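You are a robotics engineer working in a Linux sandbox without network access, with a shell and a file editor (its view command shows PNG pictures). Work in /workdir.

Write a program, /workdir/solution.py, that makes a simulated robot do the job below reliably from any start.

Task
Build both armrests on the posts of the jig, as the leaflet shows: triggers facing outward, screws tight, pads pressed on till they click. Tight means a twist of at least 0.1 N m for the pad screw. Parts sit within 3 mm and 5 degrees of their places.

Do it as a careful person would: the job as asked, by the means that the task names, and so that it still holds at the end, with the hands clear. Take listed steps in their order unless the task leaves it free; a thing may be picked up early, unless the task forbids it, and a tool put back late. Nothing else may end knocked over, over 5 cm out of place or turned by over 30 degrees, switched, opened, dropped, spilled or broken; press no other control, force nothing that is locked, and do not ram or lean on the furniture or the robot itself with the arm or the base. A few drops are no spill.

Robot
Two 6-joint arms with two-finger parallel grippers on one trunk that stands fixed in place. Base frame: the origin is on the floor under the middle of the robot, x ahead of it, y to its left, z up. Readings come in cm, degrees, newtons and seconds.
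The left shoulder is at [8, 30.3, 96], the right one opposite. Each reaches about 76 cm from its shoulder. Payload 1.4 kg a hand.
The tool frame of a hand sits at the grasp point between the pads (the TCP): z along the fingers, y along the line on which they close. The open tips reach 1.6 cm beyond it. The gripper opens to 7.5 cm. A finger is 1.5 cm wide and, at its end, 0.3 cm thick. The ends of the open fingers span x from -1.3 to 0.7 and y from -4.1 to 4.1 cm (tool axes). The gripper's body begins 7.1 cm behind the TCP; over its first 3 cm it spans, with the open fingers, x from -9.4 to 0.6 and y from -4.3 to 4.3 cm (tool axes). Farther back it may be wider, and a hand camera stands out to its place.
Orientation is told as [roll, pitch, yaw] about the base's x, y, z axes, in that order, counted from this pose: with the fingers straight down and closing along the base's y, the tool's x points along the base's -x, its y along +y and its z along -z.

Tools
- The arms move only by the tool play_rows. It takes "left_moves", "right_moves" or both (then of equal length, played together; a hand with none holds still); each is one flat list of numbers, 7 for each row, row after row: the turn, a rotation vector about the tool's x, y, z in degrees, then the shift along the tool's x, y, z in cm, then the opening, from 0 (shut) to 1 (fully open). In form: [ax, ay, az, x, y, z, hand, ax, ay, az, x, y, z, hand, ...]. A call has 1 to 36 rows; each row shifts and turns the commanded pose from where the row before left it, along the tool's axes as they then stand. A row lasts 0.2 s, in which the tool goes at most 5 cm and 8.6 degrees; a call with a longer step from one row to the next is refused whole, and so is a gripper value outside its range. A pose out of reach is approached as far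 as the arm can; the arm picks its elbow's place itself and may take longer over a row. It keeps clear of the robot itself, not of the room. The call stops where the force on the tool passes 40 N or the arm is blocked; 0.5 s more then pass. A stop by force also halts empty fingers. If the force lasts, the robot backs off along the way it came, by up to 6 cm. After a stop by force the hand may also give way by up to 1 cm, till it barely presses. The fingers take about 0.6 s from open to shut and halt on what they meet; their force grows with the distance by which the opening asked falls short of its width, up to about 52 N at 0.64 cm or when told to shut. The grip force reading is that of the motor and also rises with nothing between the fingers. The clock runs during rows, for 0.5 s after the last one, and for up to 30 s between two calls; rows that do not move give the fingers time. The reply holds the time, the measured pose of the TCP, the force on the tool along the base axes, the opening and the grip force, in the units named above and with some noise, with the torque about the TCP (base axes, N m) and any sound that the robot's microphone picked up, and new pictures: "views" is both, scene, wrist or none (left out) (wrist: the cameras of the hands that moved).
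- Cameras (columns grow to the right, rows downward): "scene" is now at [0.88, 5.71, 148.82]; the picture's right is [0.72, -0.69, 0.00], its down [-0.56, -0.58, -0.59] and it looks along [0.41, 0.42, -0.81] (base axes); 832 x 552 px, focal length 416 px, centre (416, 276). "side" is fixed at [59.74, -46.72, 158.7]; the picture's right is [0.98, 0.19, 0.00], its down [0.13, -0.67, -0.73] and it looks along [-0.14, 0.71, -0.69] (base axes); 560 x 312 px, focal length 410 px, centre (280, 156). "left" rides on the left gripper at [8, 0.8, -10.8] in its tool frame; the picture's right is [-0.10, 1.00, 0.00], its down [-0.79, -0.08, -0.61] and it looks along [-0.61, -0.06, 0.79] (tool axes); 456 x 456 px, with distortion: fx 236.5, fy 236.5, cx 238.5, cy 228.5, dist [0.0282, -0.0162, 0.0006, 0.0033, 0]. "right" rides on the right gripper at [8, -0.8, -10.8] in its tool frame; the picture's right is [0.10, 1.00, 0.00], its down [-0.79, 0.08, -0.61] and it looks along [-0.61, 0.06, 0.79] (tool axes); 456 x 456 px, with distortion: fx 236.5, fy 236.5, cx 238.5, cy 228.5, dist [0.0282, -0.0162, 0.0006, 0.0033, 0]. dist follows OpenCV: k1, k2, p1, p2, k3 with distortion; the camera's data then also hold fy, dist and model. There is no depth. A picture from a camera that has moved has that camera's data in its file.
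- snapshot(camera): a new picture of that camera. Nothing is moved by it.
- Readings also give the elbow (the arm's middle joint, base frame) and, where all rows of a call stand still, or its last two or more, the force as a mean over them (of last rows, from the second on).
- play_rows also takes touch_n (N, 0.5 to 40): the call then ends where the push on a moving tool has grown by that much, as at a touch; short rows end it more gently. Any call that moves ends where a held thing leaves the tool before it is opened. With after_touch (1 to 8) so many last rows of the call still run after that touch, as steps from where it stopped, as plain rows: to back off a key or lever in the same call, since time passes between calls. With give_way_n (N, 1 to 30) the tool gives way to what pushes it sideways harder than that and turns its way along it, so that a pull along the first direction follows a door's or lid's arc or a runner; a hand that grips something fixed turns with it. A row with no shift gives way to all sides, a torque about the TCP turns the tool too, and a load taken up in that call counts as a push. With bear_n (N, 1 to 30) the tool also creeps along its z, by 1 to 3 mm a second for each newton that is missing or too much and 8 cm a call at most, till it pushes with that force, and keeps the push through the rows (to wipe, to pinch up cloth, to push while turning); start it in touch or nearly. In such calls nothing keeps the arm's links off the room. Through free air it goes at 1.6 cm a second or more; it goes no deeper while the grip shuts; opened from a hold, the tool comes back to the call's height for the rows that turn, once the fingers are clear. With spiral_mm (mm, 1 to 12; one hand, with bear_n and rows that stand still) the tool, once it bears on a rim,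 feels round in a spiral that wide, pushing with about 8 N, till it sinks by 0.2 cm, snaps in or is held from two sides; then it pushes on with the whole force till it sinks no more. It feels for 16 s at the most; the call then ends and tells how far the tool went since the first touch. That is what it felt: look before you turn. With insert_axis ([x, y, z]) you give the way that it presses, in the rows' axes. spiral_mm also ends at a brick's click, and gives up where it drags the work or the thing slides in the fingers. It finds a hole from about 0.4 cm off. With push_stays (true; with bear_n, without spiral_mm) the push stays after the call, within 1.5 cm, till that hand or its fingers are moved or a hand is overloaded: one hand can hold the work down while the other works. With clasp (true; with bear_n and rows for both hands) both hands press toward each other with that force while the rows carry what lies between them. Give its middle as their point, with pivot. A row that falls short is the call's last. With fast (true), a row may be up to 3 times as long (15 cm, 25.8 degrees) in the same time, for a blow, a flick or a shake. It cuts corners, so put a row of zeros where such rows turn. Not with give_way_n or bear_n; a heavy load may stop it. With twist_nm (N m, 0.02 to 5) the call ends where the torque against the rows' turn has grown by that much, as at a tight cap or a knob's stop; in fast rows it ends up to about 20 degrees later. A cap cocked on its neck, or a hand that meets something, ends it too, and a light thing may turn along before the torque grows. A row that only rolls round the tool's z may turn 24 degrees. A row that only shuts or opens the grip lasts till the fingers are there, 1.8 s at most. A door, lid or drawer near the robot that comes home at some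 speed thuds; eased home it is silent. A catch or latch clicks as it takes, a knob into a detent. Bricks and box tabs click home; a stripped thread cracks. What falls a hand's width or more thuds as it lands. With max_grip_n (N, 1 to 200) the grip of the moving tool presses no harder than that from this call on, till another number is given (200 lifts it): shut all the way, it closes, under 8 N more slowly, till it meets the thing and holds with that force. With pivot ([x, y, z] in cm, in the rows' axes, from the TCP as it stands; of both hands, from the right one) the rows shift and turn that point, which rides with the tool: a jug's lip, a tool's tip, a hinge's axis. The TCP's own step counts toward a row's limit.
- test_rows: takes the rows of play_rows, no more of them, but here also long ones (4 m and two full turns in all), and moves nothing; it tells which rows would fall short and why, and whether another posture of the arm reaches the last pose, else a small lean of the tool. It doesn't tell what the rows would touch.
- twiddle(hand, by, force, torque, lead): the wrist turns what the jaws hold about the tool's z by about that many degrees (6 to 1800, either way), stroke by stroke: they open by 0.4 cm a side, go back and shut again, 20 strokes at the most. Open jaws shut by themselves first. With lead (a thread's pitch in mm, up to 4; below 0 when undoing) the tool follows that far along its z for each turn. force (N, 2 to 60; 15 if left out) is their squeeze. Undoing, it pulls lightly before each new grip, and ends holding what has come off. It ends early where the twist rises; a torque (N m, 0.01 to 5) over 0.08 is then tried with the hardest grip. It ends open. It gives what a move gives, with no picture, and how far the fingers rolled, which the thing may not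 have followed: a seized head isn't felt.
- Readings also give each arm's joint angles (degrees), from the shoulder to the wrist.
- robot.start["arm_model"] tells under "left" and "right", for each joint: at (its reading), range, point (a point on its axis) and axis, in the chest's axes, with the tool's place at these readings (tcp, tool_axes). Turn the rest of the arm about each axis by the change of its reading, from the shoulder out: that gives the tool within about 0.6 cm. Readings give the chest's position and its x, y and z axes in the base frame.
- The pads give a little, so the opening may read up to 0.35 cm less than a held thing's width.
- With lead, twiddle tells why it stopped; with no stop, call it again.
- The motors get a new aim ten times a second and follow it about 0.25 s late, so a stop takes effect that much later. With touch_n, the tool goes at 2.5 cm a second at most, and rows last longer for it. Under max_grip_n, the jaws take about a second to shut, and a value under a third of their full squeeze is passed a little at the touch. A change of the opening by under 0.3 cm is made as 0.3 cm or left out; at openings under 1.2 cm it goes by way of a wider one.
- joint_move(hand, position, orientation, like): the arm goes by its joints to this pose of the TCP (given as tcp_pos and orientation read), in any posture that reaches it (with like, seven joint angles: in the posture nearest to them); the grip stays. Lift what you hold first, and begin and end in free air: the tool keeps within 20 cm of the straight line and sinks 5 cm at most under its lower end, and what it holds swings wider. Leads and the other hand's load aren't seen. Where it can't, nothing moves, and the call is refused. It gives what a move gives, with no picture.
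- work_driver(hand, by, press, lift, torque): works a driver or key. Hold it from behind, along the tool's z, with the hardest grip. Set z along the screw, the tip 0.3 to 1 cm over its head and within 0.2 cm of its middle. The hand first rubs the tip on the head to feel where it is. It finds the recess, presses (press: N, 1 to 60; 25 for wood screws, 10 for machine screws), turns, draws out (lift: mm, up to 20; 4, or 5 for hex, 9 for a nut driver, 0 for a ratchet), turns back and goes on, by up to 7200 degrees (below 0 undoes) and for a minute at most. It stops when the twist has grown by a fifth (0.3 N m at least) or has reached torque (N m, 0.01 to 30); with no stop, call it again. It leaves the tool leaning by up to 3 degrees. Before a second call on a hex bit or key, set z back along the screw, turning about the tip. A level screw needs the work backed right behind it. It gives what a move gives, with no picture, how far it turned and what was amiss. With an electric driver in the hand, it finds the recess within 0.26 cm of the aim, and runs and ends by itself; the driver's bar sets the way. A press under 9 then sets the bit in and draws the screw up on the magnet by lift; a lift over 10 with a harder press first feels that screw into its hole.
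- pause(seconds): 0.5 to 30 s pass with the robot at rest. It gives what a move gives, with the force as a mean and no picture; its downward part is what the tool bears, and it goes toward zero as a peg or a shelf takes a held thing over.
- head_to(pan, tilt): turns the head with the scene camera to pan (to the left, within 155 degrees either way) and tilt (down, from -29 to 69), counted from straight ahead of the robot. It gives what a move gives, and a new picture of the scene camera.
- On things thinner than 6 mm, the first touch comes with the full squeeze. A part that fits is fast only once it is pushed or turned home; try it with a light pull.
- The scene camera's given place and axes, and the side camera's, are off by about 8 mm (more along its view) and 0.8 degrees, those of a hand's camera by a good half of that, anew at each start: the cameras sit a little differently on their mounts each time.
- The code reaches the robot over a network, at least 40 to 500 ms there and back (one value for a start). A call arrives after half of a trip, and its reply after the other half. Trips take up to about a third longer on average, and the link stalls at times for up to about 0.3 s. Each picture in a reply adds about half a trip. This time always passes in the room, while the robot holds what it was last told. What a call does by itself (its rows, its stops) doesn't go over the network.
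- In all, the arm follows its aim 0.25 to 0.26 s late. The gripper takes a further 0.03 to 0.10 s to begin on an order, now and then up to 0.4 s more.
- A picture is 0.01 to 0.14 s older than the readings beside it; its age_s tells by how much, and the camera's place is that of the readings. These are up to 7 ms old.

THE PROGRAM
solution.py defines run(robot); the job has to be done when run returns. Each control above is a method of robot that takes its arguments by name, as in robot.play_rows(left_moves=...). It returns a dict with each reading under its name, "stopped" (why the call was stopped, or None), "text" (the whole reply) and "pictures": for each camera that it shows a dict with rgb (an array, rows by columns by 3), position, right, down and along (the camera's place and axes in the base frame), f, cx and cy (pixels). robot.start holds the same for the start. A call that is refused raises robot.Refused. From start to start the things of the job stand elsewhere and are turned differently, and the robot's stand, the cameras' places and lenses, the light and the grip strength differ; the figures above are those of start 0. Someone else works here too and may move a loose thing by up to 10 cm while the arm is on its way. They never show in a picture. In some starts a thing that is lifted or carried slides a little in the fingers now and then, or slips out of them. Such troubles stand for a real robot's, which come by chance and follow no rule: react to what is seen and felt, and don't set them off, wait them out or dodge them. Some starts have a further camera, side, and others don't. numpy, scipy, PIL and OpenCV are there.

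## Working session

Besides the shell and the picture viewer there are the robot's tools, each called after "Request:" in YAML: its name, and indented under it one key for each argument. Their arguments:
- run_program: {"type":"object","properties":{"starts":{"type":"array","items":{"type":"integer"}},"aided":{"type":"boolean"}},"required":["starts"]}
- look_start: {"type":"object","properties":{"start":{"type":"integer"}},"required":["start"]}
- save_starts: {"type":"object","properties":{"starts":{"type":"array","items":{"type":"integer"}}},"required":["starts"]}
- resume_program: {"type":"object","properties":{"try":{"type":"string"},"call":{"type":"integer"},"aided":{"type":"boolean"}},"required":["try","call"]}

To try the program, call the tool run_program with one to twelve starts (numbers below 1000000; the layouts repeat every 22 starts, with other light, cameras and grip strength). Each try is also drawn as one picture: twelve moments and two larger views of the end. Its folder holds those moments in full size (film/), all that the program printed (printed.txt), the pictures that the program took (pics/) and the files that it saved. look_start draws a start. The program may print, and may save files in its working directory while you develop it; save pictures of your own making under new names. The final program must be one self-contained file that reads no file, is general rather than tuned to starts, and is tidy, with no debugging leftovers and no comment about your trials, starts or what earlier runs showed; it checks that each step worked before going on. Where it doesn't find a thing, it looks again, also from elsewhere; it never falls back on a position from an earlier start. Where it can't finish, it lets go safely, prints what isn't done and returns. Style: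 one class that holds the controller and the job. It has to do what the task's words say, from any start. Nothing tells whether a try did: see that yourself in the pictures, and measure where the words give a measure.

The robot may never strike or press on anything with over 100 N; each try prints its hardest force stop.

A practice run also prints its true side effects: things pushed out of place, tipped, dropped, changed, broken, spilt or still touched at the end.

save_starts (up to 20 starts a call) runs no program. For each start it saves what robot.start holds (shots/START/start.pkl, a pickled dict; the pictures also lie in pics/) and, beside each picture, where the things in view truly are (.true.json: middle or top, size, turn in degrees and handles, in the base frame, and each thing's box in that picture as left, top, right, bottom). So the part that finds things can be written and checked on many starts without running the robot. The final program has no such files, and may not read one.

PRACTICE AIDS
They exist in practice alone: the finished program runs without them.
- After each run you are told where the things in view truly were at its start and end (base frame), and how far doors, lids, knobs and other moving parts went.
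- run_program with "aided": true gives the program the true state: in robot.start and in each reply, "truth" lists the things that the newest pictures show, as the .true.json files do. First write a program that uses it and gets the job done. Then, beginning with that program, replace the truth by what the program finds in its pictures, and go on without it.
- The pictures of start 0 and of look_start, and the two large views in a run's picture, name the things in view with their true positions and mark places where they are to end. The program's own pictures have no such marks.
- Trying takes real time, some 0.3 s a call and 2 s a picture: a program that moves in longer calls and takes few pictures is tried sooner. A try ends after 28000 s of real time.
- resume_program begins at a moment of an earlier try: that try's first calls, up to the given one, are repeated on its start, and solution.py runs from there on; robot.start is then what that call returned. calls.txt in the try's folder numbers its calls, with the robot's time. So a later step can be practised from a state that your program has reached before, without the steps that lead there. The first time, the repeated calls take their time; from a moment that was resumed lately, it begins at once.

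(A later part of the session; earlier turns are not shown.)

```bash
cd /workdir; cat > t_f.py <<'E'
from sim import *
for kind in ('column','spring'):
 for r,(rest,per) in enumerate(FALLEN[kind]):
  for yaw in (0,70,150,260):
    t0=time.time();D=setup(14);t=D.loose(kind)[0];x,y=top_of(t)[:2];t.pose=flat(x,y,yaw)@rest
    for k in range(5):
        if not has_fallen(t): break
        try: D.carry(None,t)
        except Trouble as e: D.story.append(str(e));break
    print(kind,r,yaw,D.story,[int(np.degrees(np.arccos(-(p@g.approach)[2,2]))) for _,_,p,g in D.picked],'%.0fs'%(time.time()-t0),flush=True)
E
python3 t_f.py & 
cat > t_f2.py <<'E'
from off2 import *
D,L=loadrun('064_start33','0117');D.mislaid={'column'}
print([ (t['centre'],t['tilt']) for i in range(117,130) for t in L[i][2].get('truth',[]) if t['name']=='arm column' and t['centre'][2]<80][:1])
c=[t['centre'] for i in range(118,130) for t in L[i][2].get('truth',[]) if t['name']=='arm column' and t['centre'][2]<80][0]
known=[t for t in D.things if not t.loose];n=0
for i in range(118,400):
    P=L[i][2].get('pictures',{})
    if not P: continue
    if 'scene' in P:
        restore(D,L,i,[i]);v=make_view(P['scene'],body('block',picture_pose(P['scene'])),D.robot_bodies()[1]);v.camera.sigma=.8;fit([(v,D.jig)],D.things,(8,6,4,3,2,2),8);accept(v.camera);v.camera.sigma=None
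    else: v=view_at(D,L,i);v.hand.sigma=None
    if not in_view(v,np.array([c])+[0,0,2],[])[0]: continue
    r=detect(v,'column',known,np.array(c),6,2,D.rests('column'))
    if r:
        s,p=r[0];p2,sh=recognise(v,'column',p,known);print(i,list(P),round(s,2),round(sh,2),p2[2,:3],apply(p2,[0,0,4.2]));n+=1
    if n>9: break
E
python3 t_f2.py; wait
```

```text
column 0 0 ['coL>4.4', 'coR>1.3'] [13, 46] 3s
[([29.9, 8.4, 75.8], 87)]
119 ['scene'] 0.7 0.7 [-0.    0.93  0.37] [29.15  8.96 77.78]
120 ['left'] 0.63 0.86 [1.   0.   0.06] [29.74  9.42 75.78]
158 ['left'] 0.62 0.52 [-1.   -0.    0.06] [31.28  8.22 75.76]
160 ['left'] 0.46 0.44 [-1.   -0.    0.06] [30.72  8.01 75.77]
188 ['scene'] 0.71 0.48 [-0.    0.93  0.37] [28.9   8.69 77.78]
193 ['left'] 0.65 0.94 [-1.   -0.    0.06] [29.54  9.36 75.76]
247 ['scene'] 0.71 0.45 [0.   0.93 0.37] [28.94  8.66 77.78]
248 ['left'] 0.7 0.8 [1.   0.   0.06] [29.63  9.42 75.75]
251 ['right'] 0.58 0.86 [-1.   -0.    0.06] [29.62  9.32 75.83]
280 ['left'] 0.61 0.3 [ 0. -0. -1.] [29.36  8.37 78.2 ]
column 0 70 ['coL>4.5', 'coL>1.2'] [8, 46] 3s
column 0 150 ['coL>1.2'] [46] 1s
column 0 260 ['coL>1.4'] [46] 1s
column 1 0 ['coL~1.4'] [38] 6s
column 1 70 ['RAKEl [60 33 75] [-7.24 -1.94 0.00] [-11 74 40 58 79 63]', 'coL~1.9'] [3] 25s
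column 1 150 ['RAKEl [59 32 75] [-4.50 0.00 0.00] [6.62 74 40 55 109 -30]', 'coL~2.1'] [3] 26s
column 1 260 ['coL~0.6'] [43] 7s
column 2 0 ['coL>4.2', 'coR>1.1', 'coR>2.1'] [15, 65, 39] 8s
column 2 70 ['coL>4.4', 'coR>1.1', 'coR>2.1'] [20, 65, 39] 9s
column 2 150 ['coL>1.1', 'coL>4.2', 'coL>1.1'] [65, 3, 46] 6s
column 2 260 ['coL>1.5', 'coL>4.2', 'coL>1.1'] [60, 3, 46] 6s
spring 0 0 ['spL>2.8'] [25] 19s
spring 0 70 ['spL>0.9'] [46] 18s
spring 0 150 ['spR>3.6'] [25] 25s
spring 0 260 ['spR>0.7'] [46] 18s
```

```bash
cd /workdir; cat > t_w.py <<'E'
from x17 import *
for s in (23,35,43):
    L=pickle.load(open('runs/064_start%d/log.pkl'%s,'rb'))
    class R: start=L[0][2]
    print(s%22,which(R),L[0][2]['left_joint angles'],pickle.load(open(f'/workdir/shots/{s%22}/start.pkl','rb'))['left_joint angles'])
E
python3 t_w.py; du -sh runs
```

```text
1 4 [25.0, 5.3, 0.0, 95.1, 79.4, 90.4, 24.9] [27.0, 8.8, 0.0, 91.2, 79.8, 89.6, 26.8]
13 13 [23.2, 3.1, 0.0, 89.2, 87.3, 90.4, 23.0] [24.6, 4.5, 0.0, 95.9, 79.2, 90.4, 24.4]
21 21 [7.1, 8.8, 0.0, 91.0, 79.6, 89.3, 6.9] [13.8, 9.6, 0.0, 90.0, 79.9, 89.4, 13.5]
40G	runs
```

```bash
cd /workdir; cat > x18.py <<'E'
from devb import *
class Exp(Dev):
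    drop=False
    def put_down(s,arm,pose):
        if not s.drop: return super().put_down(arm,pose)
        s.drop=False;k=arm.held.kind;rng=np.random.default_rng(s.n)
        for _ in range(30):
            goal=shift(z=rng.uniform(5,11))@pose@rot(Z,rng.uniform(-40,40))@rot(Y,rng.uniform(-35,35))@rot(X,rng.uniform(-25,25))@inv(arm.grip)
            q=inverse(arm,goal)
            if joint_room(q)>0 and s.clearance(arm,q)>2: break
        s.travel(arm,goal);s.jaws(arm,arm.width+1.5);s.call('pause',seconds=2)
        s.note('DROPPED',k,goal[:3,3]);s.tell(k,goal[:3,3]);s.lose(arm)
    def attempt(s,f):
        try: s.free_hands();f()
        except Trouble as e: s.note('XT',e);s.counted=False
def run(robot):
    D=Exp(robot)
    try:
        D.set_up();D.take_inventory();D.checkpoint('inv')
        far=[t for t in D.loose('pad') if t.pose[0,3]>75]
        behind=[t for t in D.loose('screw') if apply(inv(D.jig.pose),t.pose[:3,3])[0]>6 and abs(apply(inv(D.jig.pose),t.pose[:3,3])[1])<10]
        if far:
            for k in range(5):
                t=max(D.loose('pad'),key=lambda t:t.pose[0,3])
                if t.pose[0,3]<55: break
                D.attempt(lambda:D.carry(*D.look_at(t),False));D.tell('pad',np.array([75,14]))
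        elif behind:
            for k in range(4):
                D.attempt(lambda:D.note('GATHERED',D.gather('column')))
        else:
            for kind in ('column','spring','column','spring','column'):
                if time.time()-D.t0>1000: break
                D.drop=True;D.attempt(lambda:D.carry(*D.find(kind),False))
                for k in range(5):
                    if not D.counted: D.attempt(D.take_inventory)
                    down=[t for t in D.loose(kind) if has_fallen(t)]
                    D.note('STATE',[(fmt(t.pose[:2,3]),fmt(t.pose[2,:3])) for t in D.loose(kind)])
                    if not down: break
                    D.attempt(lambda:D.carry(*D.look_at(down[0]),False))
                    for t in D.loose(kind)[-1:]: D.tell(kind,t.pose[:3,3])
        D.note('DONE')
    except Halt: D.note('HALTED')
    except Exception: D.note('FAILED',traceback.format_exc()[-700:])
    finally: D.save()
E
printf "import sys;sys.path.insert(0,'/workdir')\nfrom x18 import run\n" > solution.py; echo '{"real":1500,"troubles":7}' > dev.json
```

```text
(no output)
```

Request:
run_program:
  starts: [22,26,14,9,16]
  aided: true

```text
start 22: the program ran to its end; ended at 177 s after 44 calls; force stops 0; side effects: none; picture: runs/066_start22/film.png
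truly, at the start (base frame, cm): arm column middle [53.2, 47.9, 78.2], turned 48.0 degrees; height trigger middle [26.8, 25.3, 74.8], turned 42.0 degrees; trigger spring middle [38.7, 48.8, 74.9], turned 171.0 degrees; pad plate middle [36.1, 60.2, 74.5], turned -79.0 degrees; arm column middle [47.5, 9.8, 78.2], turned -137.0 degrees; height trigger middle [32.9, 18.8, 74.8], turned -41.0 degrees; trigger spring middle [41.4, 15.6, 74.9], turned 41.0 degrees; pad plate middle [64.1, 21.6, 74.5], turned 52.0 degrees; pad screw middle [26.5, 30.7, 74.4], turned -60.0 degrees; pad screw middle [55.6, 20.0, 74.4], turned -3.0 degrees; arm pad middle [14.4, 65.3, 75.4], turned 147.0 degrees; pad screw middle [47.1, 15.9, 74.4], turned -155.0 degrees; pad screw middle [60.9, 37.3, 74.4], turned -163.0 degrees; arm pad middle [79.4, 14.6, 75.4], turned 148.0 degrees
truly, at the end (base frame, cm): arm column middle [53.2, 47.9, 78.2], turned 48.0 degrees; height trigger middle [26.8, 25.3, 74.8], turned 42.0 degrees; trigger spring middle [38.7, 48.8, 74.9], turned 171.0 degrees; pad plate middle [36.1, 60.2, 74.5], turned -79.0 degrees; arm column middle [47.5, 9.8, 78.2], turned -137.0 degrees; height trigger middle [32.9, 18.8, 74.8], turned -41.0 degrees; trigger spring middle [41.4, 15.6, 74.9], turned 41.0 degrees; pad plate middle [64.1, 21.6, 74.5], turned 52.0 degrees; pad screw middle [26.5, 30.7, 74.4], turned -60.0 degrees; pad screw middle [55.6, 20.0, 74.4], turned -3.0 degrees; arm pad middle [14.4, 65.3, 75.4], turned 147.0 degrees; pad screw middle [47.1, 15.9, 74.4], turned -155.0 degrees; pad screw middle [60.9, 37.3, 74.4], turned -163.0 degrees; arm pad middle [79.4, 14.6, 75.4], turned 148.0 degrees; way bar (green end pushed in: it drives in; red: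 o middle [69.5, 35.9, 84.8], slid to 0.5 (shut -0.5, open 0.5); electric cross screwdriver middle [69.8, 36.2, 89.9], turned -45.0 degrees
truly, parts that move: way bar (green end pushed in: it drives in; red: o slides from -5 (shut) to 5 (open) mm: 5 at the start, 5 to 5 on the way, 5 at the end; electric cross screwdriver shaft turns from 0 (shut) to 360 (open) degrees: 0 at the start, 0 to 0 on the way, 0 at the end

start 26: the program ran to its end; ended at 267 s after 57 calls; force stops 0; side effects: none; picture: runs/066_start26/film.png
truly, at the start (base frame, cm): arm column middle [58.1, 27.5, 78.2], turned 154.0 degrees; height trigger middle [36.6, 5.4, 74.8], turned 42.0 degrees; trigger spring middle [48.6, 27.9, 74.9], turned 7.0 degrees; pad plate middle [35.7, 20.1, 74.5], turned -159.0 degrees; arm column middle [62.6, -35.0, 78.2], turned 179.0 degrees; height trigger middle [46.5, 14.4, 74.8], turned 38.0 degrees; trigger spring middle [37.1, -11.1, 74.9], turned 28.0 degrees; pad plate middle [57.0, -25.0, 74.5], turned -92.0 degrees; pad screw middle [47.9, -20.2, 74.4], turned -49.0 degrees; arm pad middle [42.5, 46.0, 75.4], turned 128.0 degrees; pad screw middle [43.5, 20.3, 74.4], turned 167.0 degrees; pad screw middle [46.7, -9.3, 74.4], turned 114.0 degrees; arm pad middle [47.2, -35.6, 75.4], turned -102.0 degrees; edge strip middle [59.1, -44.0, 74.4], turned -90.0 degrees; back slat middle [60.6, -49.0, 75.4], turned 0.0 degrees; back slat middle [60.6, -54.0, 75.4], turned 0.0 degrees
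truly, at the end (base frame, cm): arm column middle [58.1, 27.5, 78.2], turned 154.0 degrees; height trigger middle [36.6, 5.4, 74.8], turned 42.0 degrees; pad plate middle [35.7, 20.1, 74.5], turned -159.0 degrees; arm column middle [62.6, -35.0, 78.2], turned 179.0 degrees; height trigger middle [46.5, 14.4, 74.8], turned 38.0 degrees; trigger spring middle [37.1, -11.1, 74.9], turned 28.0 degrees; pad plate middle [57.0, -25.0, 74.5], turned -92.0 degrees; pad screw middle [68.0, 8.5, 74.4], turned 56.0 degrees; arm pad middle [42.5, 46.0, 75.4], turned 128.0 degrees; arm pad middle [47.2, -35.6, 75.4], turned -102.0 degrees; way bar (green end pushed in: it drives in; red: o middle [74.5, -13.7, 84.8], slid to 0.5 (shut -0.5, open 0.5); electric cross screwdriver middle [75.0, -13.7, 89.9], turned -90.0 degrees; leaflet middle [81.6, 19.8, 87.3], turned -86.0 degrees; cross screwdriver middle [75.0, -22.2, 84.1], turned -90.0 degrees
truly, parts that move: way bar (green end pushed in: it drives in; red: o slides from -5 (shut) to 5 (open) mm: 5 at the start, 5 to 5 on the way, 5 at the end; electric cross screwdriver shaft turns from 0 (shut) to 360 (open) degrees: 0 at the start, 0 to 0 on the way, 0 at the end

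start 14: the program ran to its end; ended at 211 s after 41 calls; force stops 0; side effects: none; picture: runs/066_start14/film.png
truly, at the start (base frame, cm): arm column middle [54.2, 31.7, 78.2], turned -125.0 degrees; height trigger middle [42.3, 20.0, 74.8], turned -30.0 degrees; trigger spring middle [31.6, 13.2, 74.9], turned 105.0 degrees; pad plate middle [57.7, 21.4, 74.5], turned -102.0 degrees; arm column middle [57.4, -16.2, 78.2], turned 69.0 degrees; height trigger middle [43.8, -16.8, 74.8], turned 89.0 degrees; trigger spring middle [41.7, -26.1, 74.9], turned -49.0 degrees; pad plate middle [54.7, -25.4, 74.5], turned -86.0 degrees; pad screw middle [66.5, 13.4, 74.4], turned -91.0 degrees; pad screw middle [43.6, 14.0, 74.4], turned 78.0 degrees; arm pad middle [55.8, 49.9, 75.4], turned -115.0 degrees; pad screw middle [38.6, -12.0, 74.4], turned -152.0 degrees; arm pad middle [40.0, -36.8, 75.4], turned 82.0 degrees; short gas lift middle [36.6, 76.5, 84.1], turned -90.0 degrees; edge strip middle [54.1, -44.0, 74.4], turned -90.0 degrees; back slat middle [55.6, -49.0, 75.4], turned 0.0 degrees
truly, at the end (base frame, cm): arm column middle [54.2, 31.7, 78.2], turned -125.0 degrees; height trigger middle [42.3, 20.0, 74.8], turned -30.0 degrees; trigger spring middle [31.6, 13.2, 74.9], turned 105.0 degrees; pad plate middle [57.7, 21.4, 74.5], turned -102.0 degrees; arm column middle [57.4, -16.2, 78.2], turned 69.0 degrees; height trigger middle [43.8, -16.8, 74.8], turned 89.0 degrees; trigger spring middle [41.7, -26.1, 74.9], turned -49.0 degrees; pad plate middle [54.7, -25.4, 74.5], turned -86.0 degrees; pad screw middle [66.5, 13.4, 74.4], turned -91.0 degrees; arm pad middle [55.8, 49.9, 75.4], turned -115.0 degrees;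 pad screw middle [53.2, -26.9, 75.1], turned 69.0 degrees; arm pad middle [40.0, -36.8, 75.4], turned 82.0 degrees; cross screwdriver middle [70.0, -22.3, 84.1], turned -90.0 degrees; way bar (green end pushed in: it drives in; red: o middle [69.5, -13.8, 84.8], slid to 0.5 (shut -0.5, open 0.5); edge strip middle [54.1, -44.0, 74.4], turned -90.0 degrees; electric cross screwdriver middle [70.0, -13.8, 89.9], turned -90.0 degrees
truly, parts that move: way bar (green end pushed in: it drives in; red: o slides from -5 (shut) to 5 (open) mm: 5 at the start, 5 to 5 on the way, 5 at the end; electric cross screwdriver shaft turns from 0 (shut) to 360 (open) degrees: 0 at the start, 0 to 0 on the way, 0 at the end

start 9: the program ran to its end; ended at 459 s after 89 calls; force stops 0; side effects: none; picture: runs/066_start9/film.png
truly, at the start (base frame, cm): arm column middle [70.9, -0.5, 78.2], turned -41.0 degrees; height trigger middle [36.9, 3.6, 74.8], turned 39.0 degrees; trigger spring middle [58.3, 12.1, 74.9], turned -57.0 degrees; pad plate middle [48.7, 19.0, 74.5], turned -79.0 degrees; arm column middle [41.2, -24.3, 78.2], turned -21.0 degrees; height trigger middle [41.5, -6.8, 74.8], turned 42.0 degrees; pad plate middle [56.6, -32.9, 74.5], turned -108.0 degrees; pad screw middle [47.1, 5.2, 74.4], turned 96.0 degrees; arm pad middle [47.8, 36.8, 75.4], turned 132.0 degrees; pad screw middle [49.8, 7.3, 74.4], turned 117.0 degrees; arm pad middle [46.7, -42.5, 75.4], turned 91.0 degrees; short gas lift middle [41.6, 66.5, 84.1], turned -90.0 degrees; plate screw middle [38.5, 76.5, 75.8], turned -90.0 degrees; cross screwdriver middle [60.5, 65.2, 84.1], turned -90.0 degrees; plate screw middle [41.9, 76.5, 75.8], turned -90.0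 degrees; plate screw middle [45.3, 76.5, 75.8], turned -90.0 degrees
truly, at the end (base frame, cm): arm column middle [70.9, -0.5, 78.2], turned -41.0 degrees; height trigger middle [36.9, 3.6, 74.8], turned 39.0 degrees; pad plate middle [48.7, 19.0, 74.5], turned -79.0 degrees; arm column middle [41.2, -24.3, 78.2], turned -21.0 degrees; height trigger middle [41.5, -6.8, 74.8], turned 42.0 degrees; pad plate middle [56.6, -32.9, 74.5], turned -108.0 degrees; arm pad middle [47.8, 36.8, 75.4], turned 132.0 degrees; pad screw middle [49.8, 7.3, 74.4], turned 117.0 degrees; arm pad middle [46.7, -42.5, 75.4], turned 91.0 degrees; cross screwdriver middle [75.0, -32.3, 84.1], turned -90.0 degrees; edge strip middle [59.1, -54.0, 74.4], turned -90.0 degrees; back slat middle [60.6, -59.0, 75.4], turned 0.0 degrees; electric cross screwdriver middle [75.0, -23.8, 89.9], turned -90.0 degrees; back slat middle [60.6, -64.0, 75.4], turned 0.0 degrees; back slat middle [60.6, -69.0, 75.4], turned 0.0 degrees; back slat middle [60.6, -74.0, 75.4], turned 0.0 degrees
truly, parts that move: way bar (green end pushed in: it drives in; red: o slides from -5 (shut) to 5 (open) mm: 5 at the start, 5 to 5 on the way, 5 at the end; electric cross screwdriver shaft turns from 0 (shut) to 360 (open) degrees: 0 at the start, 0 to 0 on the way, 0 at the end

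start 16: the program ran to its end; ended at 173 s after 37 calls; force stops 0; side effects: none; picture: runs/066_start16/film.png
truly, at the start (base frame, cm): arm column middle [54.6, 29.1, 78.2], turned -65.0 degrees; height trigger middle [37.9, -3.2, 74.8], turned -99.0 degrees; trigger spring middle [33.1, 7.7, 74.9], turned 142.0 degrees; pad plate middle [38.0, 29.5, 74.5], turned 90.0 degrees; arm column middle [66.0, -0.7, 78.2], turned -72.0 degrees; height trigger middle [28.5, -21.0, 74.8], turned -66.0 degrees; trigger spring middle [46.3, -16.2, 74.9], turned 79.0 degrees; pad plate middle [55.8, -21.5, 74.5], turned -85.0 degrees; pad screw middle [32.4, -10.8, 74.4], turned 143.0 degrees; pad screw middle [58.2, -9.5, 74.4], turned 109.0 degrees; arm pad middle [59.0, 38.5, 75.4], turned -83.0 degrees; pad screw middle [43.0, -9.4, 74.4], turned 149.0 degrees; pad screw middle [42.7, 18.9, 74.4], turned 155.0 degrees; arm pad middle [60.8, -30.0, 75.4], turned 87.0 degrees; edge strip middle [54.1, -39.0, 74.4], turned -90.0 degrees; back slat middle [55.6, -44.0, 75.4], turned 0.0 degrees
truly, at the end (base frame, cm): arm column middle [54.6, 29.1, 78.2], turned -65.0 degrees; height trigger middle [37.9, -3.2, 74.8], turned -99.0 degrees; trigger spring middle [33.1, 7.7, 74.9], turned 142.0 degrees; pad plate middle [38.0, 29.5, 74.5], turned 90.0 degrees; arm column middle [66.0, -0.7, 78.2], turned -72.0 degrees; height trigger middle [28.5, -21.0, 74.8], turned -66.0 degrees; trigger spring middle [46.3, -16.2, 74.9], turned 79.0 degrees; pad plate middle [55.8, -21.5, 74.5], turned -85.0 degrees; pad screw middle [32.4, -10.8, 74.4], turned 143.0 degrees; pad screw middle [58.2, -9.5, 74.4], turned 109.0 degrees; arm pad middle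 [59.0, 38.5, 75.4], turned -83.0 degrees; pad screw middle [42.7, 18.9, 74.4], turned 155.0 degrees; arm pad middle [60.8, -30.0, 75.4], turned 87.0 degrees; leaflet middle [84.0, 26.2, 87.3], turned -95.0 degrees; way bar (green end pushed in: it drives in; red: o middle [69.5, -8.8, 84.8], slid to 0.5 (shut -0.5, open 0.5); electric cross screwdriver middle [70.0, -8.8, 89.9], turned -90.0 degrees
truly, parts that move: way bar (green end pushed in: it drives in; red: o slides from -5 (shut) to 5 (open) mm: 5 at the start, 5 to 5 on the way, 5 at the end; electric cross screwdriver shaft turns from 0 (shut) to 360 (open) degrees: 0 at the start, 0 to 0 on the way, 0 at the end
```

```bash
cd /workdir; for s in 22 26 14 9 16; do echo == $s; tail -n 12 runs/066_start$s/notes.txt | cut -c1-200 | grep -v "\^"; done
```

```text
== 22
44 stock [58 44] [('col', 53, 48, 0.58), ('scr', 61, 38, 0.69)]
44 FAILED ath.exists('state_setup.pkl') and tag!='setup': s.checkpoint('setup')
  File "/workdir/devb.py", line 32, in checkpoint
    if s.counted and not os.path.exists('state_inventory.pkl') and tag!='inventory': s.checkpoint('inventory')
  File "/workdir/devb.py", line 32, in checkpoint
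    if s.counted and not os.path.exists('state_inventory.pkl') and tag!='inventory': s.checkpoint('inventory')
RecursionError: maximum recursion depth exceeded

44 END t=176 real=152 cpu=18
== 26
57 stock [70 3.34] [('scr', 67, 10, 0.53)]
57 FAILED ath.exists('state_setup.pkl') and tag!='setup': s.checkpoint('setup')
  File "/workdir/devb.py", line 32, in checkpoint
    if s.counted and not os.path.exists('state_inventory.pkl') and tag!='inventory': s.checkpoint('inventory')
  File "/workdir/devb.py", line 32, in checkpoint
    if s.counted and not os.path.exists('state_inventory.pkl') and tag!='inventory': s.checkpoint('inventory')
RecursionError: maximum recursion depth exceeded

57 END t=267 real=225 cpu=23
== 14
41 clutter 0.15 1.40
41 FAILED ath.exists('state_setup.pkl') and tag!='setup': s.checkpoint('setup')
  File "/workdir/devb.py", line 32, in checkpoint
    if s.counted and not os.path.exists('state_inventory.pkl') and tag!='inventory': s.checkpoint('inventory')
  File "/workdir/devb.py", line 32, in checkpoint
    if s.counted and not os.path.exists('state_inventory.pkl') and tag!='inventory': s.checkpoint('inventory')
RecursionError: maximum recursion depth exceeded

41 END t=211 real=172 cpu=17
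== 9
89 stock [77 -46] []
89 FAILED ath.exists('state_setup.pkl') and tag!='setup': s.checkpoint('setup')
  File "/workdir/devb.py", line 32, in checkpoint
    if s.counted and not os.path.exists('state_inventory.pkl') and tag!='inventory': s.checkpoint('inventory')
  File "/workdir/devb.py", line 32, in checkpoint
    if s.counted and not os.path.exists('state_inventory.pkl') and tag!='inventory': s.checkpoint('inventory')
RecursionError: maximum recursion depth exceeded

89 END t=458 real=367 cpu=42
== 16
37 stock [43 18] [('pla', 38, 29, 0.52), ('scr', 43, 18, 0.49)]
37 FAILED ath.exists('state_setup.pkl') and tag!='setup': s.checkpoint('setup')
  File "/workdir/devb.py", line 32, in checkpoint
    if s.counted and not os.path.exists('state_inventory.pkl') and tag!='inventory': s.checkpoint('inventory')
  File "/workdir/devb.py", line 32, in checkpoint
    if s.counted and not os.path.exists('state_inventory.pkl') and tag!='inventory': s.checkpoint('inventory')
RecursionError: maximum recursion depth exceeded

37 END t=173 real=147 cpu=16
```

```bash
cd /workdir; sed -i "s/D.set_up();D.take_inventory();D.checkpoint('inv')/D.set_up();D.checkpoint('setup');D.take_inventory();D.checkpoint('inv')/" x18.py; grep -n "checkpoint" x18.py; python3 - <<'E'
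import json
for s in (22,26,14,9,16):
    print(s,[l[:150] for l in open('/workdir/runs/066_start%d/notes.txt'%s) if 'stock' in l][:1])
E
```

```text
19:        D.set_up();D.checkpoint('setup');D.take_inventory();D.checkpoint('inv')
22 ["35 stock [45 34] [('pad', 79, 14, 0.65), ('col', 48, 10, 0.65), ('col', 53, 48, 0.57), ('pla', 36, 60, 0.64), ('pla', 64, 21, 0.58), ('tri', 27, 25, 0"]
26 ["31 stock [55 3.22] [('pad', 41, 47, 0.74), ('pad', 46, -35, 0.64), ('col', 57, 29, 0.62), ('col', 62, -34, 0.59), ('pla', 35, 21, 0.76), ('pla', 56, -"]
14 ["27 stock [49 1.24] [('pad', 54, 49, 0.71), ('pad', 39, -38, 0.7), ('col', 53, 31, 0.62), ('col', 56, -17, 0.48), ('pla', 56, 21, 0.71), ('pla', 54, -2"]
9 ["32 stock [57 -7.93] [('pad', 49, 37, 0.78), ('pad', 49, -42, 0.77), ('col', 43, -24, 0.68), ('col', 73, 0, 0.54), ('pla', 50, 19, 0.75), ('pla', 59, -"]
16 ["29 stock [51 6.44] [('pad', 60, 38, 0.65), ('pad', 61, -31, 0.6), ('col', 55, 28, 0.62), ('col', 66, -1, 0.59), ('pla', 38, 29, 0.77), ('pla', 56, -22"]
```

Request:
run_program:
  starts: [22,26,14,16,10]
  aided: true

```text
start 22: the program ran to its end; ended at 582 s after 125 calls; force stops 0; side effects: none; picture: runs/067_start22/film.png
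truly, at the start (base frame, cm): arm column middle [53.2, 47.9, 78.2], turned 48.0 degrees; height trigger middle [26.8, 25.3, 74.8], turned 42.0 degrees; trigger spring middle [38.7, 48.8, 74.9], turned 171.0 degrees; pad plate middle [36.1, 60.2, 74.5], turned -79.0 degrees; arm column middle [47.5, 9.8, 78.2], turned -137.0 degrees; height trigger middle [32.9, 18.8, 74.8], turned -41.0 degrees; trigger spring middle [41.4, 15.6, 74.9], turned 41.0 degrees; pad plate middle [64.1, 21.6, 74.5], turned 52.0 degrees; pad screw middle [26.5, 30.7, 74.4], turned -60.0 degrees; pad screw middle [55.6, 20.0, 74.4], turned -3.0 degrees; arm pad middle [14.4, 65.3, 75.4], turned 147.0 degrees; pad screw middle [47.1, 15.9, 74.4], turned -155.0 degrees; pad screw middle [60.9, 37.3, 74.4], turned -163.0 degrees; arm pad middle [79.4, 14.6, 75.4], turned 148.0 degrees
truly, at the end (base frame, cm): arm column middle [53.2, 47.9, 78.2], turned 48.0 degrees; height trigger middle [26.8, 25.3, 74.8], turned 42.0 degrees; trigger spring middle [38.7, 48.8, 74.9], turned 171.0 degrees; pad plate middle [36.1, 60.2, 74.5], turned -79.0 degrees; arm column middle [47.5, 9.8, 78.2], turned -137.0 degrees; height trigger middle [32.9, 18.8, 74.8], turned -41.0 degrees; trigger spring middle [41.4, 15.6, 74.9], turned 41.0 degrees; pad plate middle [62.4, 23.3, 74.5], turned 49.0 degrees; pad screw middle [55.6, 20.0, 74.4], turned -3.0 degrees; arm pad middle [14.4, 65.3, 75.4], turned 147.0 degrees; pad screw middle [47.1, 15.9, 74.4], turned -155.0 degrees; arm pad middle [78.4, 15.0, 75.4], turned 143.0 degrees; edge strip middle [80.0, 3.6, 74.4], turned -45.0 degrees; cross screwdriver middle [75.8, 30.2, 84.1], turned -45.0 degrees; back slat middle [84.6, 1.1, 75.4], turned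 45.0 degrees; electric cross screwdriver middle [69.8, 36.2, 89.9], turned -45.0 degrees
truly, parts that move: way bar (green end pushed in: it drives in; red: o slides from -5 (shut) to 5 (open) mm: 5 at the start, 5 to 5 on the way, 5 at the end; electric cross screwdriver shaft turns from 0 (shut) to 360 (open) degrees: 0 at the start, 0 to 0 on the way, 0 at the end

start 26: the program ran to its end; ended at 565 s after 100 calls; force stops 0; side effects: none; picture: runs/067_start26/film.png
truly, at the start (base frame, cm): arm column middle [58.1, 27.5, 78.2], turned 154.0 degrees; height trigger middle [36.6, 5.4, 74.8], turned 42.0 degrees; trigger spring middle [48.6, 27.9, 74.9], turned 7.0 degrees; pad plate middle [35.7, 20.1, 74.5], turned -159.0 degrees; arm column middle [62.6, -35.0, 78.2], turned 179.0 degrees; height trigger middle [46.5, 14.4, 74.8], turned 38.0 degrees; trigger spring middle [37.1, -11.1, 74.9], turned 28.0 degrees; pad plate middle [57.0, -25.0, 74.5], turned -92.0 degrees; pad screw middle [47.9, -20.2, 74.4], turned -49.0 degrees; arm pad middle [42.5, 46.0, 75.4], turned 128.0 degrees; pad screw middle [43.5, 20.3, 74.4], turned 167.0 degrees; pad screw middle [46.7, -9.3, 74.4], turned 114.0 degrees; arm pad middle [47.2, -35.6, 75.4], turned -102.0 degrees; edge strip middle [59.1, -44.0, 74.4], turned -90.0 degrees; back slat middle [60.6, -49.0, 75.4], turned 0.0 degrees; back slat middle [60.6, -54.0, 75.4], turned 0.0 degrees
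truly, at the end (base frame, cm): arm column middle [58.1, 27.5, 78.2], turned 154.0 degrees; height trigger middle [36.6, 5.4, 74.8], turned 42.0 degrees; trigger spring middle [48.6, 27.9, 74.9], turned 7.0 degrees; pad plate middle [35.7, 20.1, 74.5], turned -159.0 degrees; arm column middle [62.6, -35.0, 78.2], turned 179.0 degrees; height trigger middle [46.5, 14.4, 74.8], turned 38.0 degrees; trigger spring middle [37.1, -11.1, 74.9], turned 28.0 degrees; pad plate middle [57.0, -25.0, 74.5], turned -92.0 degrees; pad screw middle [67.9, 8.7, 74.4], turned 56.0 degrees; arm pad middle [42.5, 46.0, 75.4], turned 128.0 degrees; arm pad middle [47.2, -35.6, 75.4], turned -102.0 degrees; leaflet middle [81.6, 19.8, 87.3], turned -86.0 degrees; electric cross screwdriver middle [75.0, -13.7, 89.9], turned -90.0 degrees; cross screwdriver middle [75.0, -22.2, 84.1], turned -90.0 degrees
truly, parts that move: way bar (green end pushed in: it drives in; red: o slides from -5 (shut) to 5 (open) mm: 5 at the start, 5 to 5 on the way, 5 at the end; electric cross screwdriver shaft turns from 0 (shut) to 360 (open) degrees: 0 at the start, 0 to 0 on the way, 0 at the end

start 14: the program ran to its end; ended at 1432 s after 298 calls; force stops 0; side effects: none; picture: runs/067_start14/film.png
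truly, at the start (base frame, cm): arm column middle [54.2, 31.7, 78.2], turned -125.0 degrees; height trigger middle [42.3, 20.0, 74.8], turned -30.0 degrees; trigger spring middle [31.6, 13.2, 74.9], turned 105.0 degrees; pad plate middle [57.7, 21.4, 74.5], turned -102.0 degrees; arm column middle [57.4, -16.2, 78.2], turned 69.0 degrees; height trigger middle [43.8, -16.8, 74.8], turned 89.0 degrees; trigger spring middle [41.7, -26.1, 74.9], turned -49.0 degrees; pad plate middle [54.7, -25.4, 74.5], turned -86.0 degrees; pad screw middle [66.5, 13.4, 74.4], turned -91.0 degrees; pad screw middle [43.6, 14.0, 74.4], turned 78.0 degrees; arm pad middle [55.8, 49.9, 75.4], turned -115.0 degrees; pad screw middle [38.6, -12.0, 74.4], turned -152.0 degrees; arm pad middle [40.0, -36.8, 75.4], turned 82.0 degrees; short gas lift middle [36.6, 76.5, 84.1], turned -90.0 degrees; edge strip middle [54.1, -44.0, 74.4], turned -90.0 degrees; back slat middle [55.6, -49.0, 75.4], turned 0.0 degrees
truly, at the end (base frame, cm): arm column middle [27.5, 29.8, 78.2], turned 30.0 degrees; height trigger middle [42.3, 20.0, 74.8], turned -30.0 degrees; pad plate middle [57.7, 21.4, 74.5], turned -102.0 degrees; arm column middle [30.0, 13.5, 76.4], turned -102.0 degrees; height trigger middle [43.8, -16.8, 74.8], turned 89.0 degrees; trigger spring middle [34.3, 21.3, 74.6], turned 9.0 degrees; pad plate middle [54.7, -25.4, 74.5], turned -86.0 degrees; pad screw middle [43.6, 14.0, 74.4], turned 78.0 degrees; arm pad middle [55.8, 49.9, 75.4], turned -115.0 degrees; pad screw middle [53.2, -26.9, 75.1], turned 69.0 degrees; arm pad middle [40.0, -36.8, 75.4], turned 82.0 degrees
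truly, parts that move: way bar (green end pushed in: it drives in; red: o slides from -5 (shut) to 5 (open) mm: 5 at the start, 5 to 5 on the way, 5 at the end; electric cross screwdriver shaft turns from 0 (shut) to 360 (open) degrees: 0 at the start, 0 to 0 on the way, 0 at the end

start 16: the program ran to its end; ended at 1252 s after 249 calls; force stops 0; side effects: none; picture: runs/067_start16/film.png
truly, at the start (base frame, cm): arm column middle [54.6, 29.1, 78.2], turned -65.0 degrees; height trigger middle [37.9, -3.2, 74.8], turned -99.0 degrees; trigger spring middle [33.1, 7.7, 74.9], turned 142.0 degrees; pad plate middle [38.0, 29.5, 74.5], turned 90.0 degrees; arm column middle [66.0, -0.7, 78.2], turned -72.0 degrees; height trigger middle [28.5, -21.0, 74.8], turned -66.0 degrees; trigger spring middle [46.3, -16.2, 74.9], turned 79.0 degrees; pad plate middle [55.8, -21.5, 74.5], turned -85.0 degrees; pad screw middle [32.4, -10.8, 74.4], turned 143.0 degrees; pad screw middle [58.2, -9.5, 74.4], turned 109.0 degrees; arm pad middle [59.0, 38.5, 75.4], turned -83.0 degrees; pad screw middle [43.0, -9.4, 74.4], turned 149.0 degrees; pad screw middle [42.7, 18.9, 74.4], turned 155.0 degrees; arm pad middle [60.8, -30.0, 75.4], turned 87.0 degrees; edge strip middle [54.1, -39.0, 74.4], turned -90.0 degrees; back slat middle [55.6, -44.0, 75.4], turned 0.0 degrees
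truly, at the end (base frame, cm): arm column middle [40.0, 13.0, 77.0], turned 161.0 degrees; height trigger middle [37.9, -3.2, 74.8], turned -99.0 degrees; trigger spring middle [33.1, 7.7, 74.9], turned 142.0 degrees; pad plate middle [38.0, 29.5, 74.5], turned 90.0 degrees; arm column middle [27.5, -1.1, 78.2], turned 1.0 degrees; height trigger middle [28.5, -21.0, 74.8], turned -66.0 degrees; trigger spring middle [46.3, -16.2, 74.9], turned 79.0 degrees; pad plate middle [55.8, -21.5, 74.5], turned -85.0 degrees; pad screw middle [32.4, -10.8, 74.4], turned 143.0 degrees; pad screw middle [58.2, -9.5, 74.4], turned 109.0 degrees; arm pad middle [59.0, 38.5, 75.4], turned -83.0 degrees; pad screw middle [43.0, -9.4, 74.4], turned 149.0 degrees; arm pad middle [60.8, -30.0, 75.4], turned 87.0 degrees; electric cross screwdriver middle [70.0, -8.8, 89.9], turned -90.0 degrees; way bar (green end pushed in: it drives in; red: o middle [69.5, -8.8, 84.8], slid to 0.5 (shut -0.5, open 0.5); electric cross screwdriver shaft middle [70.1, -8.8, 79.5], turned to 0.0 degrees (shut 0.0, open 360.0)
truly, parts that move: way bar (green end pushed in: it drives in; red: o slides from -5 (shut) to 5 (open) mm: 5 at the start, 5 to 5 on the way, 5 at the end; electric cross screwdriver shaft turns from 0 (shut) to 360 (open) degrees: 0 at the start, 0 to 0 on the way, 0 at the end

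start 10: the program ran to its end; ended at 1868 s after 429 calls; force stops 0; side effects: none; picture: runs/067_start10/film.png
truly, at the start (base frame, cm): arm column middle [43.3, 15.0, 78.2], turned -94.0 degrees; height trigger middle [24.2, 10.8, 74.8], turned 37.0 degrees; trigger spring middle [35.0, -10.2, 74.9], turned 34.0 degrees; pad plate middle [62.8, 21.9, 74.5], turned 91.0 degrees; arm column middle [66.1, -0.9, 78.2], turned 141.0 degrees; height trigger middle [35.3, -31.5, 74.8], turned -153.0 degrees; trigger spring middle [52.1, -28.6, 74.9], turned -121.0 degrees; pad plate middle [52.8, -19.8, 74.5], turned -96.0 degrees; pad screw middle [68.7, 8.6, 74.4], turned 41.0 degrees; pad screw middle [53.8, 17.3, 74.4], turned 104.0 degrees; arm pad middle [57.2, 38.6, 75.4], turned 39.0 degrees; pad screw middle [44.2, 24.4, 74.4], turned 46.0 degrees; pad screw middle [48.5, -13.7, 74.4], turned -100.0 degrees; arm pad middle [48.2, -39.3, 75.4], turned -83.0 degrees; short gas lift middle [36.6, 71.5, 84.1], turned -90.0 degrees; edge strip middle [54.1, -49.0, 74.4], turned -90.0 degrees
truly, at the end (base frame, cm): arm column middle [44.8, 6.0, 77.1], turned -169.0 degrees; height trigger middle [24.2, 10.8, 74.8], turned 37.0 degrees; trigger spring middle [35.0, -10.2, 74.9], turned 34.0 degrees; pad plate middle [62.8, 21.9, 74.5], turned 91.0 degrees; arm column middle [47.7, 21.3, 78.2], turned 121.0 degrees; height trigger middle [35.3, -31.5, 74.8], turned -153.0 degrees; trigger spring middle [42.3, -29.9, 74.6], turned -127.0 degrees; pad plate middle [52.8, -19.8, 74.5], turned -96.0 degrees; pad screw middle [68.7, 8.6, 74.4], turned 41.0 degrees; pad screw middle [53.8, 17.3, 74.4], turned 104.0 degrees; arm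 pad middle [57.2, 38.6, 75.4], turned 39.0 degrees; pad screw middle [44.2, 24.4, 74.4], turned 46.0 degrees; pad screw middle [48.5, -13.7, 74.4], turned -100.0 degrees; arm pad middle [48.2, -39.3, 75.4], turned -83.0 degrees; leaflet middle [83.9, 14.3, 87.3], turned -95.0 degrees; electric cross screwdriver middle [70.0, -18.7, 89.9], turned -90.0 degrees
truly, parts that move: way bar (green end pushed in: it drives in; red: o slides from -5 (shut) to 5 (open) mm: 5 at the start, 5 to 5 on the way, 5 at the end; electric cross screwdriver shaft turns from 0 (shut) to 360 (open) degrees: 0 at the start, 0 to 0 on the way, 0 at the end
```

```bash
cd /workdir; for s in 22 26; do echo == $s; grep -vE "settle|stock|truth|CHECK|camera" runs/067_start$s/notes.txt | cut -c1-170 | tail -n 22; done; for s in 14 16 10; do echo == $s; grep -E "DROPPED|XT|STATE|MOVE|RAKE|FAILED|TRUTH" runs/067_start$s/notes.txt | sed "s/{[^}]*}//g" | cut -c1-150; done
```

```text
== 22
38 clutter 0.07 6.40
39 clutter 0.05 6.50
52 RAKE pad left [78 11 77] [-9.55 9.55 0.00] 5 [15 86 35 2.50 102 104]
63 raked [66 21 75]
66 TRUTH pad [([79.2, 14.7, 75.4], 147.0, 0, {})]
70 RAKE pad left [78 11 77] [-7.42 7.43 0.00] 5 [15 86 34 3.41 102 101]
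80 raked [68 18 74]
83 TRUTH pad [([79.1, 14.7, 75.4], 146.0, 0, {})]
86 RAKE pad left [77 11 77] [-9.55 9.55 0.00] 5 [15 85 37 2.29 104 104]
96 raked [66 21 75]
102 TRUTH pad [([78.6, 14.9, 75.4], 144.0, 0, {})]
105 RAKE pad left [77 11 77] [-3.75 6.50 0.00] 5 [14 85 34 9.40 98 104]
110 raked [71 18 74]
113 TRUTH pad [([78.5, 15.0, 75.4], 143.0, 0, {})]
114 RAKE pad left [76 11 77] [-12 6.75 0.00] 5 [16 84 34 11 79 -102]
122 raked [63 18 74]
125 TRUTH pad [([78.4, 15.0, 75.4], 143.0, 0, {})]
125 DONE
125 END t=581 real=624 cpu=183
== 26
49 clutter 0.04 6.50
53 clutter 0.07 6.50
58 GATHER screw [67 9.39] inf
60 RAKE screw left [66 7.90 76] [1.88 7.26 0.00] 0 [10 78 49 16 59 96]
67 raked [68 15 76]
69 GATHERED True
69 GATHER screw [67 9.11] inf
70 RAKE screw left [67 7.70 76] [1.88 7.26 0.00] 0 [10 78 49 14 59 97]
76 raked [68 15 76]
78 GATHERED True
78 GATHER screw [67 9.30] inf
79 RAKE screw left [67 7.86 76] [1.88 7.26 0.00] 0 [9.94 78 49 15 58 96]
86 raked [68 15 76]
88 GATHERED True
88 GATHER screw [67 9.50] inf
89 RAKE screw left [67 7.93 76] [1.88 7.26 0.00] 0 [9.78 79 48 15 58 96]
96 raked [69 15 76]
100 GATHERED True
100 DONE
100 END t=565 real=617 cpu=198
== 14
42 MOVE column [53 31] left 4.07 None False [-2.47 49 71 51 82 -37] [41 30 103 43 101 70]
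51 DROPPED column [32 3.00 89]
52 TRUTH column []
52 XT the column is not in the fingers
57 STATE [('[52 -16]', '[0.00 0.93 0.37]'), ('[30 11]', '[0.00 -0.93 0.37]')]
59 XT a part is no longer where it was
60 TRUTH column [([30.4, 16.2, 75.8], -88.0, 87, )]
68 STATE [('[30 11]', '[0.00 -0.93 0.37]'), ('[52 -16]', '[0.00 0.93 0.37]')]
70 MOVE column [29 11] left 1.34 None False [15 21 147 -4.15 46 -66] [-11 55 98 66 78 14]
83 TRUTH column [([57.4, -16.2, 78.2], 69.0, 0, )]
83 STATE [('[26 29]', '[0.00 0.00 1.00]'), ('[52 -16]', '[0.00 0.93 0.37]')]
87 XT a part is no longer where it was
88 TRUTH column [([27.5, 29.8, 78.2], 30.0, 0, )]
153 STATE [('[26 29]', '[-0.00 -0.00 1.00]')]
154 MOVE spring [40 -27] right 3.50 None False [3.49 57 76 64 87 7.67] [24 50 90 57 91 -5.54]
164 DROPPED spring [34 -19 84]
165 TRUTH spring [([37.5, -17.2, 74.6], -76.0, 90, )]
165 XT the spring is not in the fingers
172 STATE [('[30 11]', '[-0.00 -0.00 1.00]'), ('[35 -19]', '[-1.00 0.00 -0.00]')]
173 MOVE spring [35 -18] right 3.93 None False [16 55 83 60 83 19] [66 49 92 50 103 -49]
174 XT the spring is no longer where it was
175 TRUTH spring [([31.4, 11.2, 74.9], 141.0, 0, )]
184 STATE [('[30 11]', '[-0.00 -0.00 1.00]'), ('[35 -18]', '[-1.00 -0.00 -0.00]')]
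185 MOVE spring [35 -18] right 3.00 None False [20 66 65 75 88 3.26] [58 49 100 -19 89 -0.01]
201 TRUTH spring [([31.4, 11.2, 74.9], 141.0, 0, ), ([35.7, 17.9, 74.9], 46.0, 0, )]
201 STATE [('[30 11]', '[-0.00 -0.00 1.00]'), ('[34 17]', '[-0.24 0.00 0.97]')]
205 MOVE column [27 27] left 4.55 None False [-4.15 29 117 53 81 24] [12 51 77 66 104 -46]
206 XT the column is no longer where it was
211 STATE [('[26 29]', '[-0.00 0.00 1.00]'), ('[50 -15]', '[-0.00 -0.93 0.37]')]
212 MOVE column [56 -17] right 3.95 None False [18 50 71 41 104 38] [56 39 89 38 109 54]
221 DROPPED column [37 2.67 89]
222 TRUTH column []
222 XT the column is not in the fingers
223 TRUTH column [([27.5, 29.8, 78.2], 30.0, 0, )]
231 STATE [('[26 29]', '[-0.00 0.00 1.00]'), ('[28 8.80]', '[-0.00 -0.93 0.37]')]
234 MOVE column [28 8.89] left 5.09 None False [37 23 130 20 75 -64] [60 46 90 28 86 -11]
235 XT the column is no longer where it was
236 TRUTH column [([27.5, 29.8, 78.2], 30.0, 0, )]
266 STATE [('[26 29]', '[0.00 -0.00 1.00]'), ('[28 9.09]', '[1.00 -0.00 0.06]')]
269 MOVE column [28 8.08] right 5.41 None False [59 44 95 19 82 -17] [42 17 141 2.42 75 -34]
272 XT the column is no longer where it was
273 TRUTH column [([27.5, 29.8, 78.2], 30.0, 0, )]
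281 STATE [('[26 29]', '[0.00 -0.00 1.00]'), ('[28 8.84]', '[0.00 0.93 0.37]')]
283 MOVE column [27 8.22] right 5.72 None False [60 44 95 19 82 -16] [42 17 141 1.99 76 -32]
286 XT the column is no longer where it was
287 TRUTH column [([27.5, 29.8, 78.2], 30.0, 0, )]
294 STATE [('[26 29]', '[-0.00 0.00 1.00]'), ('[28 8.81]', '[-0.00 -0.93 0.37]')]
296 MOVE column [28 8.98] left 5.42 None False [37 23 131 20 75 -64] [60 46 90 28 86 -11]
297 XT the column is no longer where it was
298 TRUTH column [([27.5, 29.8, 78.2], 30.0, 0, )]
== 16
53 MOVE column [55 29] left 3.95 None False [3.13 50 69 51 95 27] [19 22 116 45 78 -102]
63 DROPPED column [34 19 89]
64 TRUTH column [([40.0, 13.0, 77.0], 161.0, 86, )]
64 XT the column is not in the fingers
66 STATE [('[66 -1.48]', '[0.00 -0.00 1.00]'), ('[74 0.14]', '[0.00 0.93 0.37]')]
69 XT a part is no longer where it was
70 TRUTH column [([66.0, -0.7, 78.2], -72.0, 0, )]
146 STATE [('[68 -0.27]', '[-0.00 0.00 -1.00]')]
149 XT no hand gets at the column
150 TRUTH column [([66.0, -0.7, 78.2], -72.0, 0, )]
153 STATE [('[68 -0.27]', '[-0.00 0.00 -1.00]'), ('[74 0.09]', '[0.00 0.93 0.37]')]
153 XT a part is no longer where it was
154 TRUTH column [([66.0, -0.7, 78.2], -72.0, 0, )]
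169 STATE [('[74 0.09]', '[0.00 0.93 0.37]'), ('[66 -1.64]', '[-0.00 0.00 1.00]')]
171 MOVE column [66 -1.64] right 4.51 None False [27 59 64 9.66 97 8.04] [39 10 145 -10 54 -38]
184 TRUTH column [([27.5, -1.1, 78.2], 1.0, 0, )]
249 STATE [('[28 -1.55]', '[-0.00 -0.00 1.00]')]
== 10
36 MOVE column [44 14] left 3.84 None False [20 47 76 60 88 16] [24 32 103 48 86 54]
50 DROPPED column [36 13 91]
51 TRUTH column []
51 XT the column is not in the fingers
71 STATE [('[67 -1.56]', '[-0.00 0.00 1.00]'), ('[65 -3.38]', '[0.00 0.93 0.37]')]
76 MOVE column [67 -1.56] right 6.46 None True [19 63 61 6.10 63 -20] [56 56 73 -1.71 110 16]
95 TRUTH column [([47.7, 21.3, 78.2], 121.0, 0, )]
167 STATE [('[48 21]', '[0.00 -0.00 1.00]')]
169 MOVE spring [52 -30] right 3.49 None False [1.38 45 93 18 88 -3.69] [-1.38 31 119 6.06 89 -1.25]
178 DROPPED spring [42 -31 84]
179 TRUTH spring [([42.3, -29.9, 74.6], -127.0, 90, )]
179 XT the spring is not in the fingers
241 STATE [('[35 -11]', '[0.00 -0.00 1.00]'), ('[43 -56]', '[-1.00 -0.00 0.00]')]
244 XT a part is no longer where it was
245 TRUTH spring [([35.0, -10.2, 74.9], 34.0, 0, )]
```

```bash
cd /workdir; grep -E "pre-grasp" runs/067_start14/notes.txt | cut -c1-120; ls runs/067_start14/*.jpg | tr '\n' ' ' | sed 's/runs.067_start14.//g'; python3 - <<'E'
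import pickle
for s,i0 in ((14,225),(16,66),(10,52)):
    L=pickle.load(open('runs/067_start%d/log.pkl'%s,'rb'))
    print({(tuple(t['centre']),t['yaw'],t['tilt'],tuple(t['size'])) for i in range(i0,i0+12) for t in L[i][2].get('truth',[]) if t['name']=='arm column'})
E
cat mo.py
```

```text
43 pre-grasp [0.91] [0.07 -0.01 0.01] [0.02 -0.00 0.07 0.09 -0.07 -0.02]
71 pre-grasp [0.69] [0.29 0.04 -0.01] [-0.04 -0.02 -0.03 -0.02 0.01 0.02]
155 pre-grasp [0.95 0.95] [-0.04 0.05 -0.00] [0.00 -0.00 -0.01 0.01 0.02 0.00]
174 pre-grasp [0.42 0.28] [0.12 -0.10 0.00] [0.00 0.01 0.02 -0.00 -0.01 -0.00]
186 pre-grasp [0.56 0.17] [0.01 -0.03 0.00] [-0.01 0.00 0.02 0.00 -0.02 -0.01]
206 pre-grasp [0.47] [0.19 0.21 0.00] [0.01 -0.00 0.01 -0.03 -0.08 -0.01]
213 pre-grasp [0.92] [-0.09 0.17 0.01] [0.01 -0.01 0.05 -0.20 0.02 0.09]
235 pre-grasp [0.62] [-0.03 -0.13 0.00] [0.01 0.00 0.00 0.13 0.24 -0.04]
272 pre-grasp [0.47] [0.06 0.24 0.02] [0.10 0.00 0.19 -0.01 0.10 -0.00]
286 pre-grasp [0.56] [0.35 0.32 0.01] [0.06 0.02 0.08 -0.06 0.08 0.03]
297 pre-grasp [0.59] [-0.02 -0.03 0.02] [0.05 0.00 0.17 -0.33 0.20 0.09]
o038_clutter_0.jpg o040_clutter_0.jpg o043_pre-grasp_0.jpg o055_clutter_0.jpg o057_clutter_0.jpg o066_clutter_0.jpg o068_clutter_0.jpg o071_pre-grasp_0.jpg o149_clutter_0.jpg o153_clutter_0.jpg o155_pre-grasp_0.jpg o170_clutter_0.jpg o172_clutter_0.jpg o174_pre-grasp_0.jpg o182_clutter_0.jpg o184_clutter_0.jpg o186_pre-grasp_0.jpg o206_pre-grasp_0.jpg o209_clutter_0.jpg o211_clutter_0.jpg o213_pre-grasp_0.jpg o229_clutter_0.jpg o231_clutter_0.jpg o235_pre-grasp_0.jpg o263_clutter_0.jpg o266_clutter_0.jpg o272_pre-grasp_0.jpg o279_clutter_0.jpg o281_clutter_0.jpg o286_pre-grasp_0.jpg o292_clutter_0.jpg o294_clutter_0.jpg o297_pre-grasp_0.jpg {((30.0, 13.5, 76.4), -102.0, 97, (3.8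, 9.6, 8.4)), ((27.5, 29.8, 78.2), 30.0, 0, (3.8, 9.6, 8.4))}
{((40.0, 13.0, 77.0), 161.0, 86, (3.8, 9.6, 8.4)), ((66.0, -0.7, 78.2), -72.0, 0, (3.8, 9.6, 8.4))}
{((44.8, 6.0, 77.1), -169.0, 108, (3.8, 9.6, 8.4)), ((66.1, -0.9, 78.2), 141.0, 0, (3.8, 9.6, 8.4))}
import sys,glob,cv2
from vis0 import tile
# mo.py cols size run:call ...
F=[f for a in sys.argv[3:] for f in sorted(glob.glob('runs/%s/o%03d_*.jpg'%(a.split(':')[0].replace('_','_start'),int(a.split(':')[1]))))]
tile([cv2.resize(cv2.imread(f),(int(sys.argv[2]),)*2,interpolation=cv2.INTER_AREA) for f in F],int(sys.argv[1]),labels=[f.split('/')[1][9:]+' '+f.split('/')[-1][1:-4] for f in F])
import shutil;shutil.copy('v/a.png','v/b.png')
```

```bash
cd /workdir; python3 mo.py 4 300 067_14:71 067_14:174 067_14:186 067_14:206 067_14:235 067_14:272 067_14:286 067_14:297
```

```text
(no output)
```

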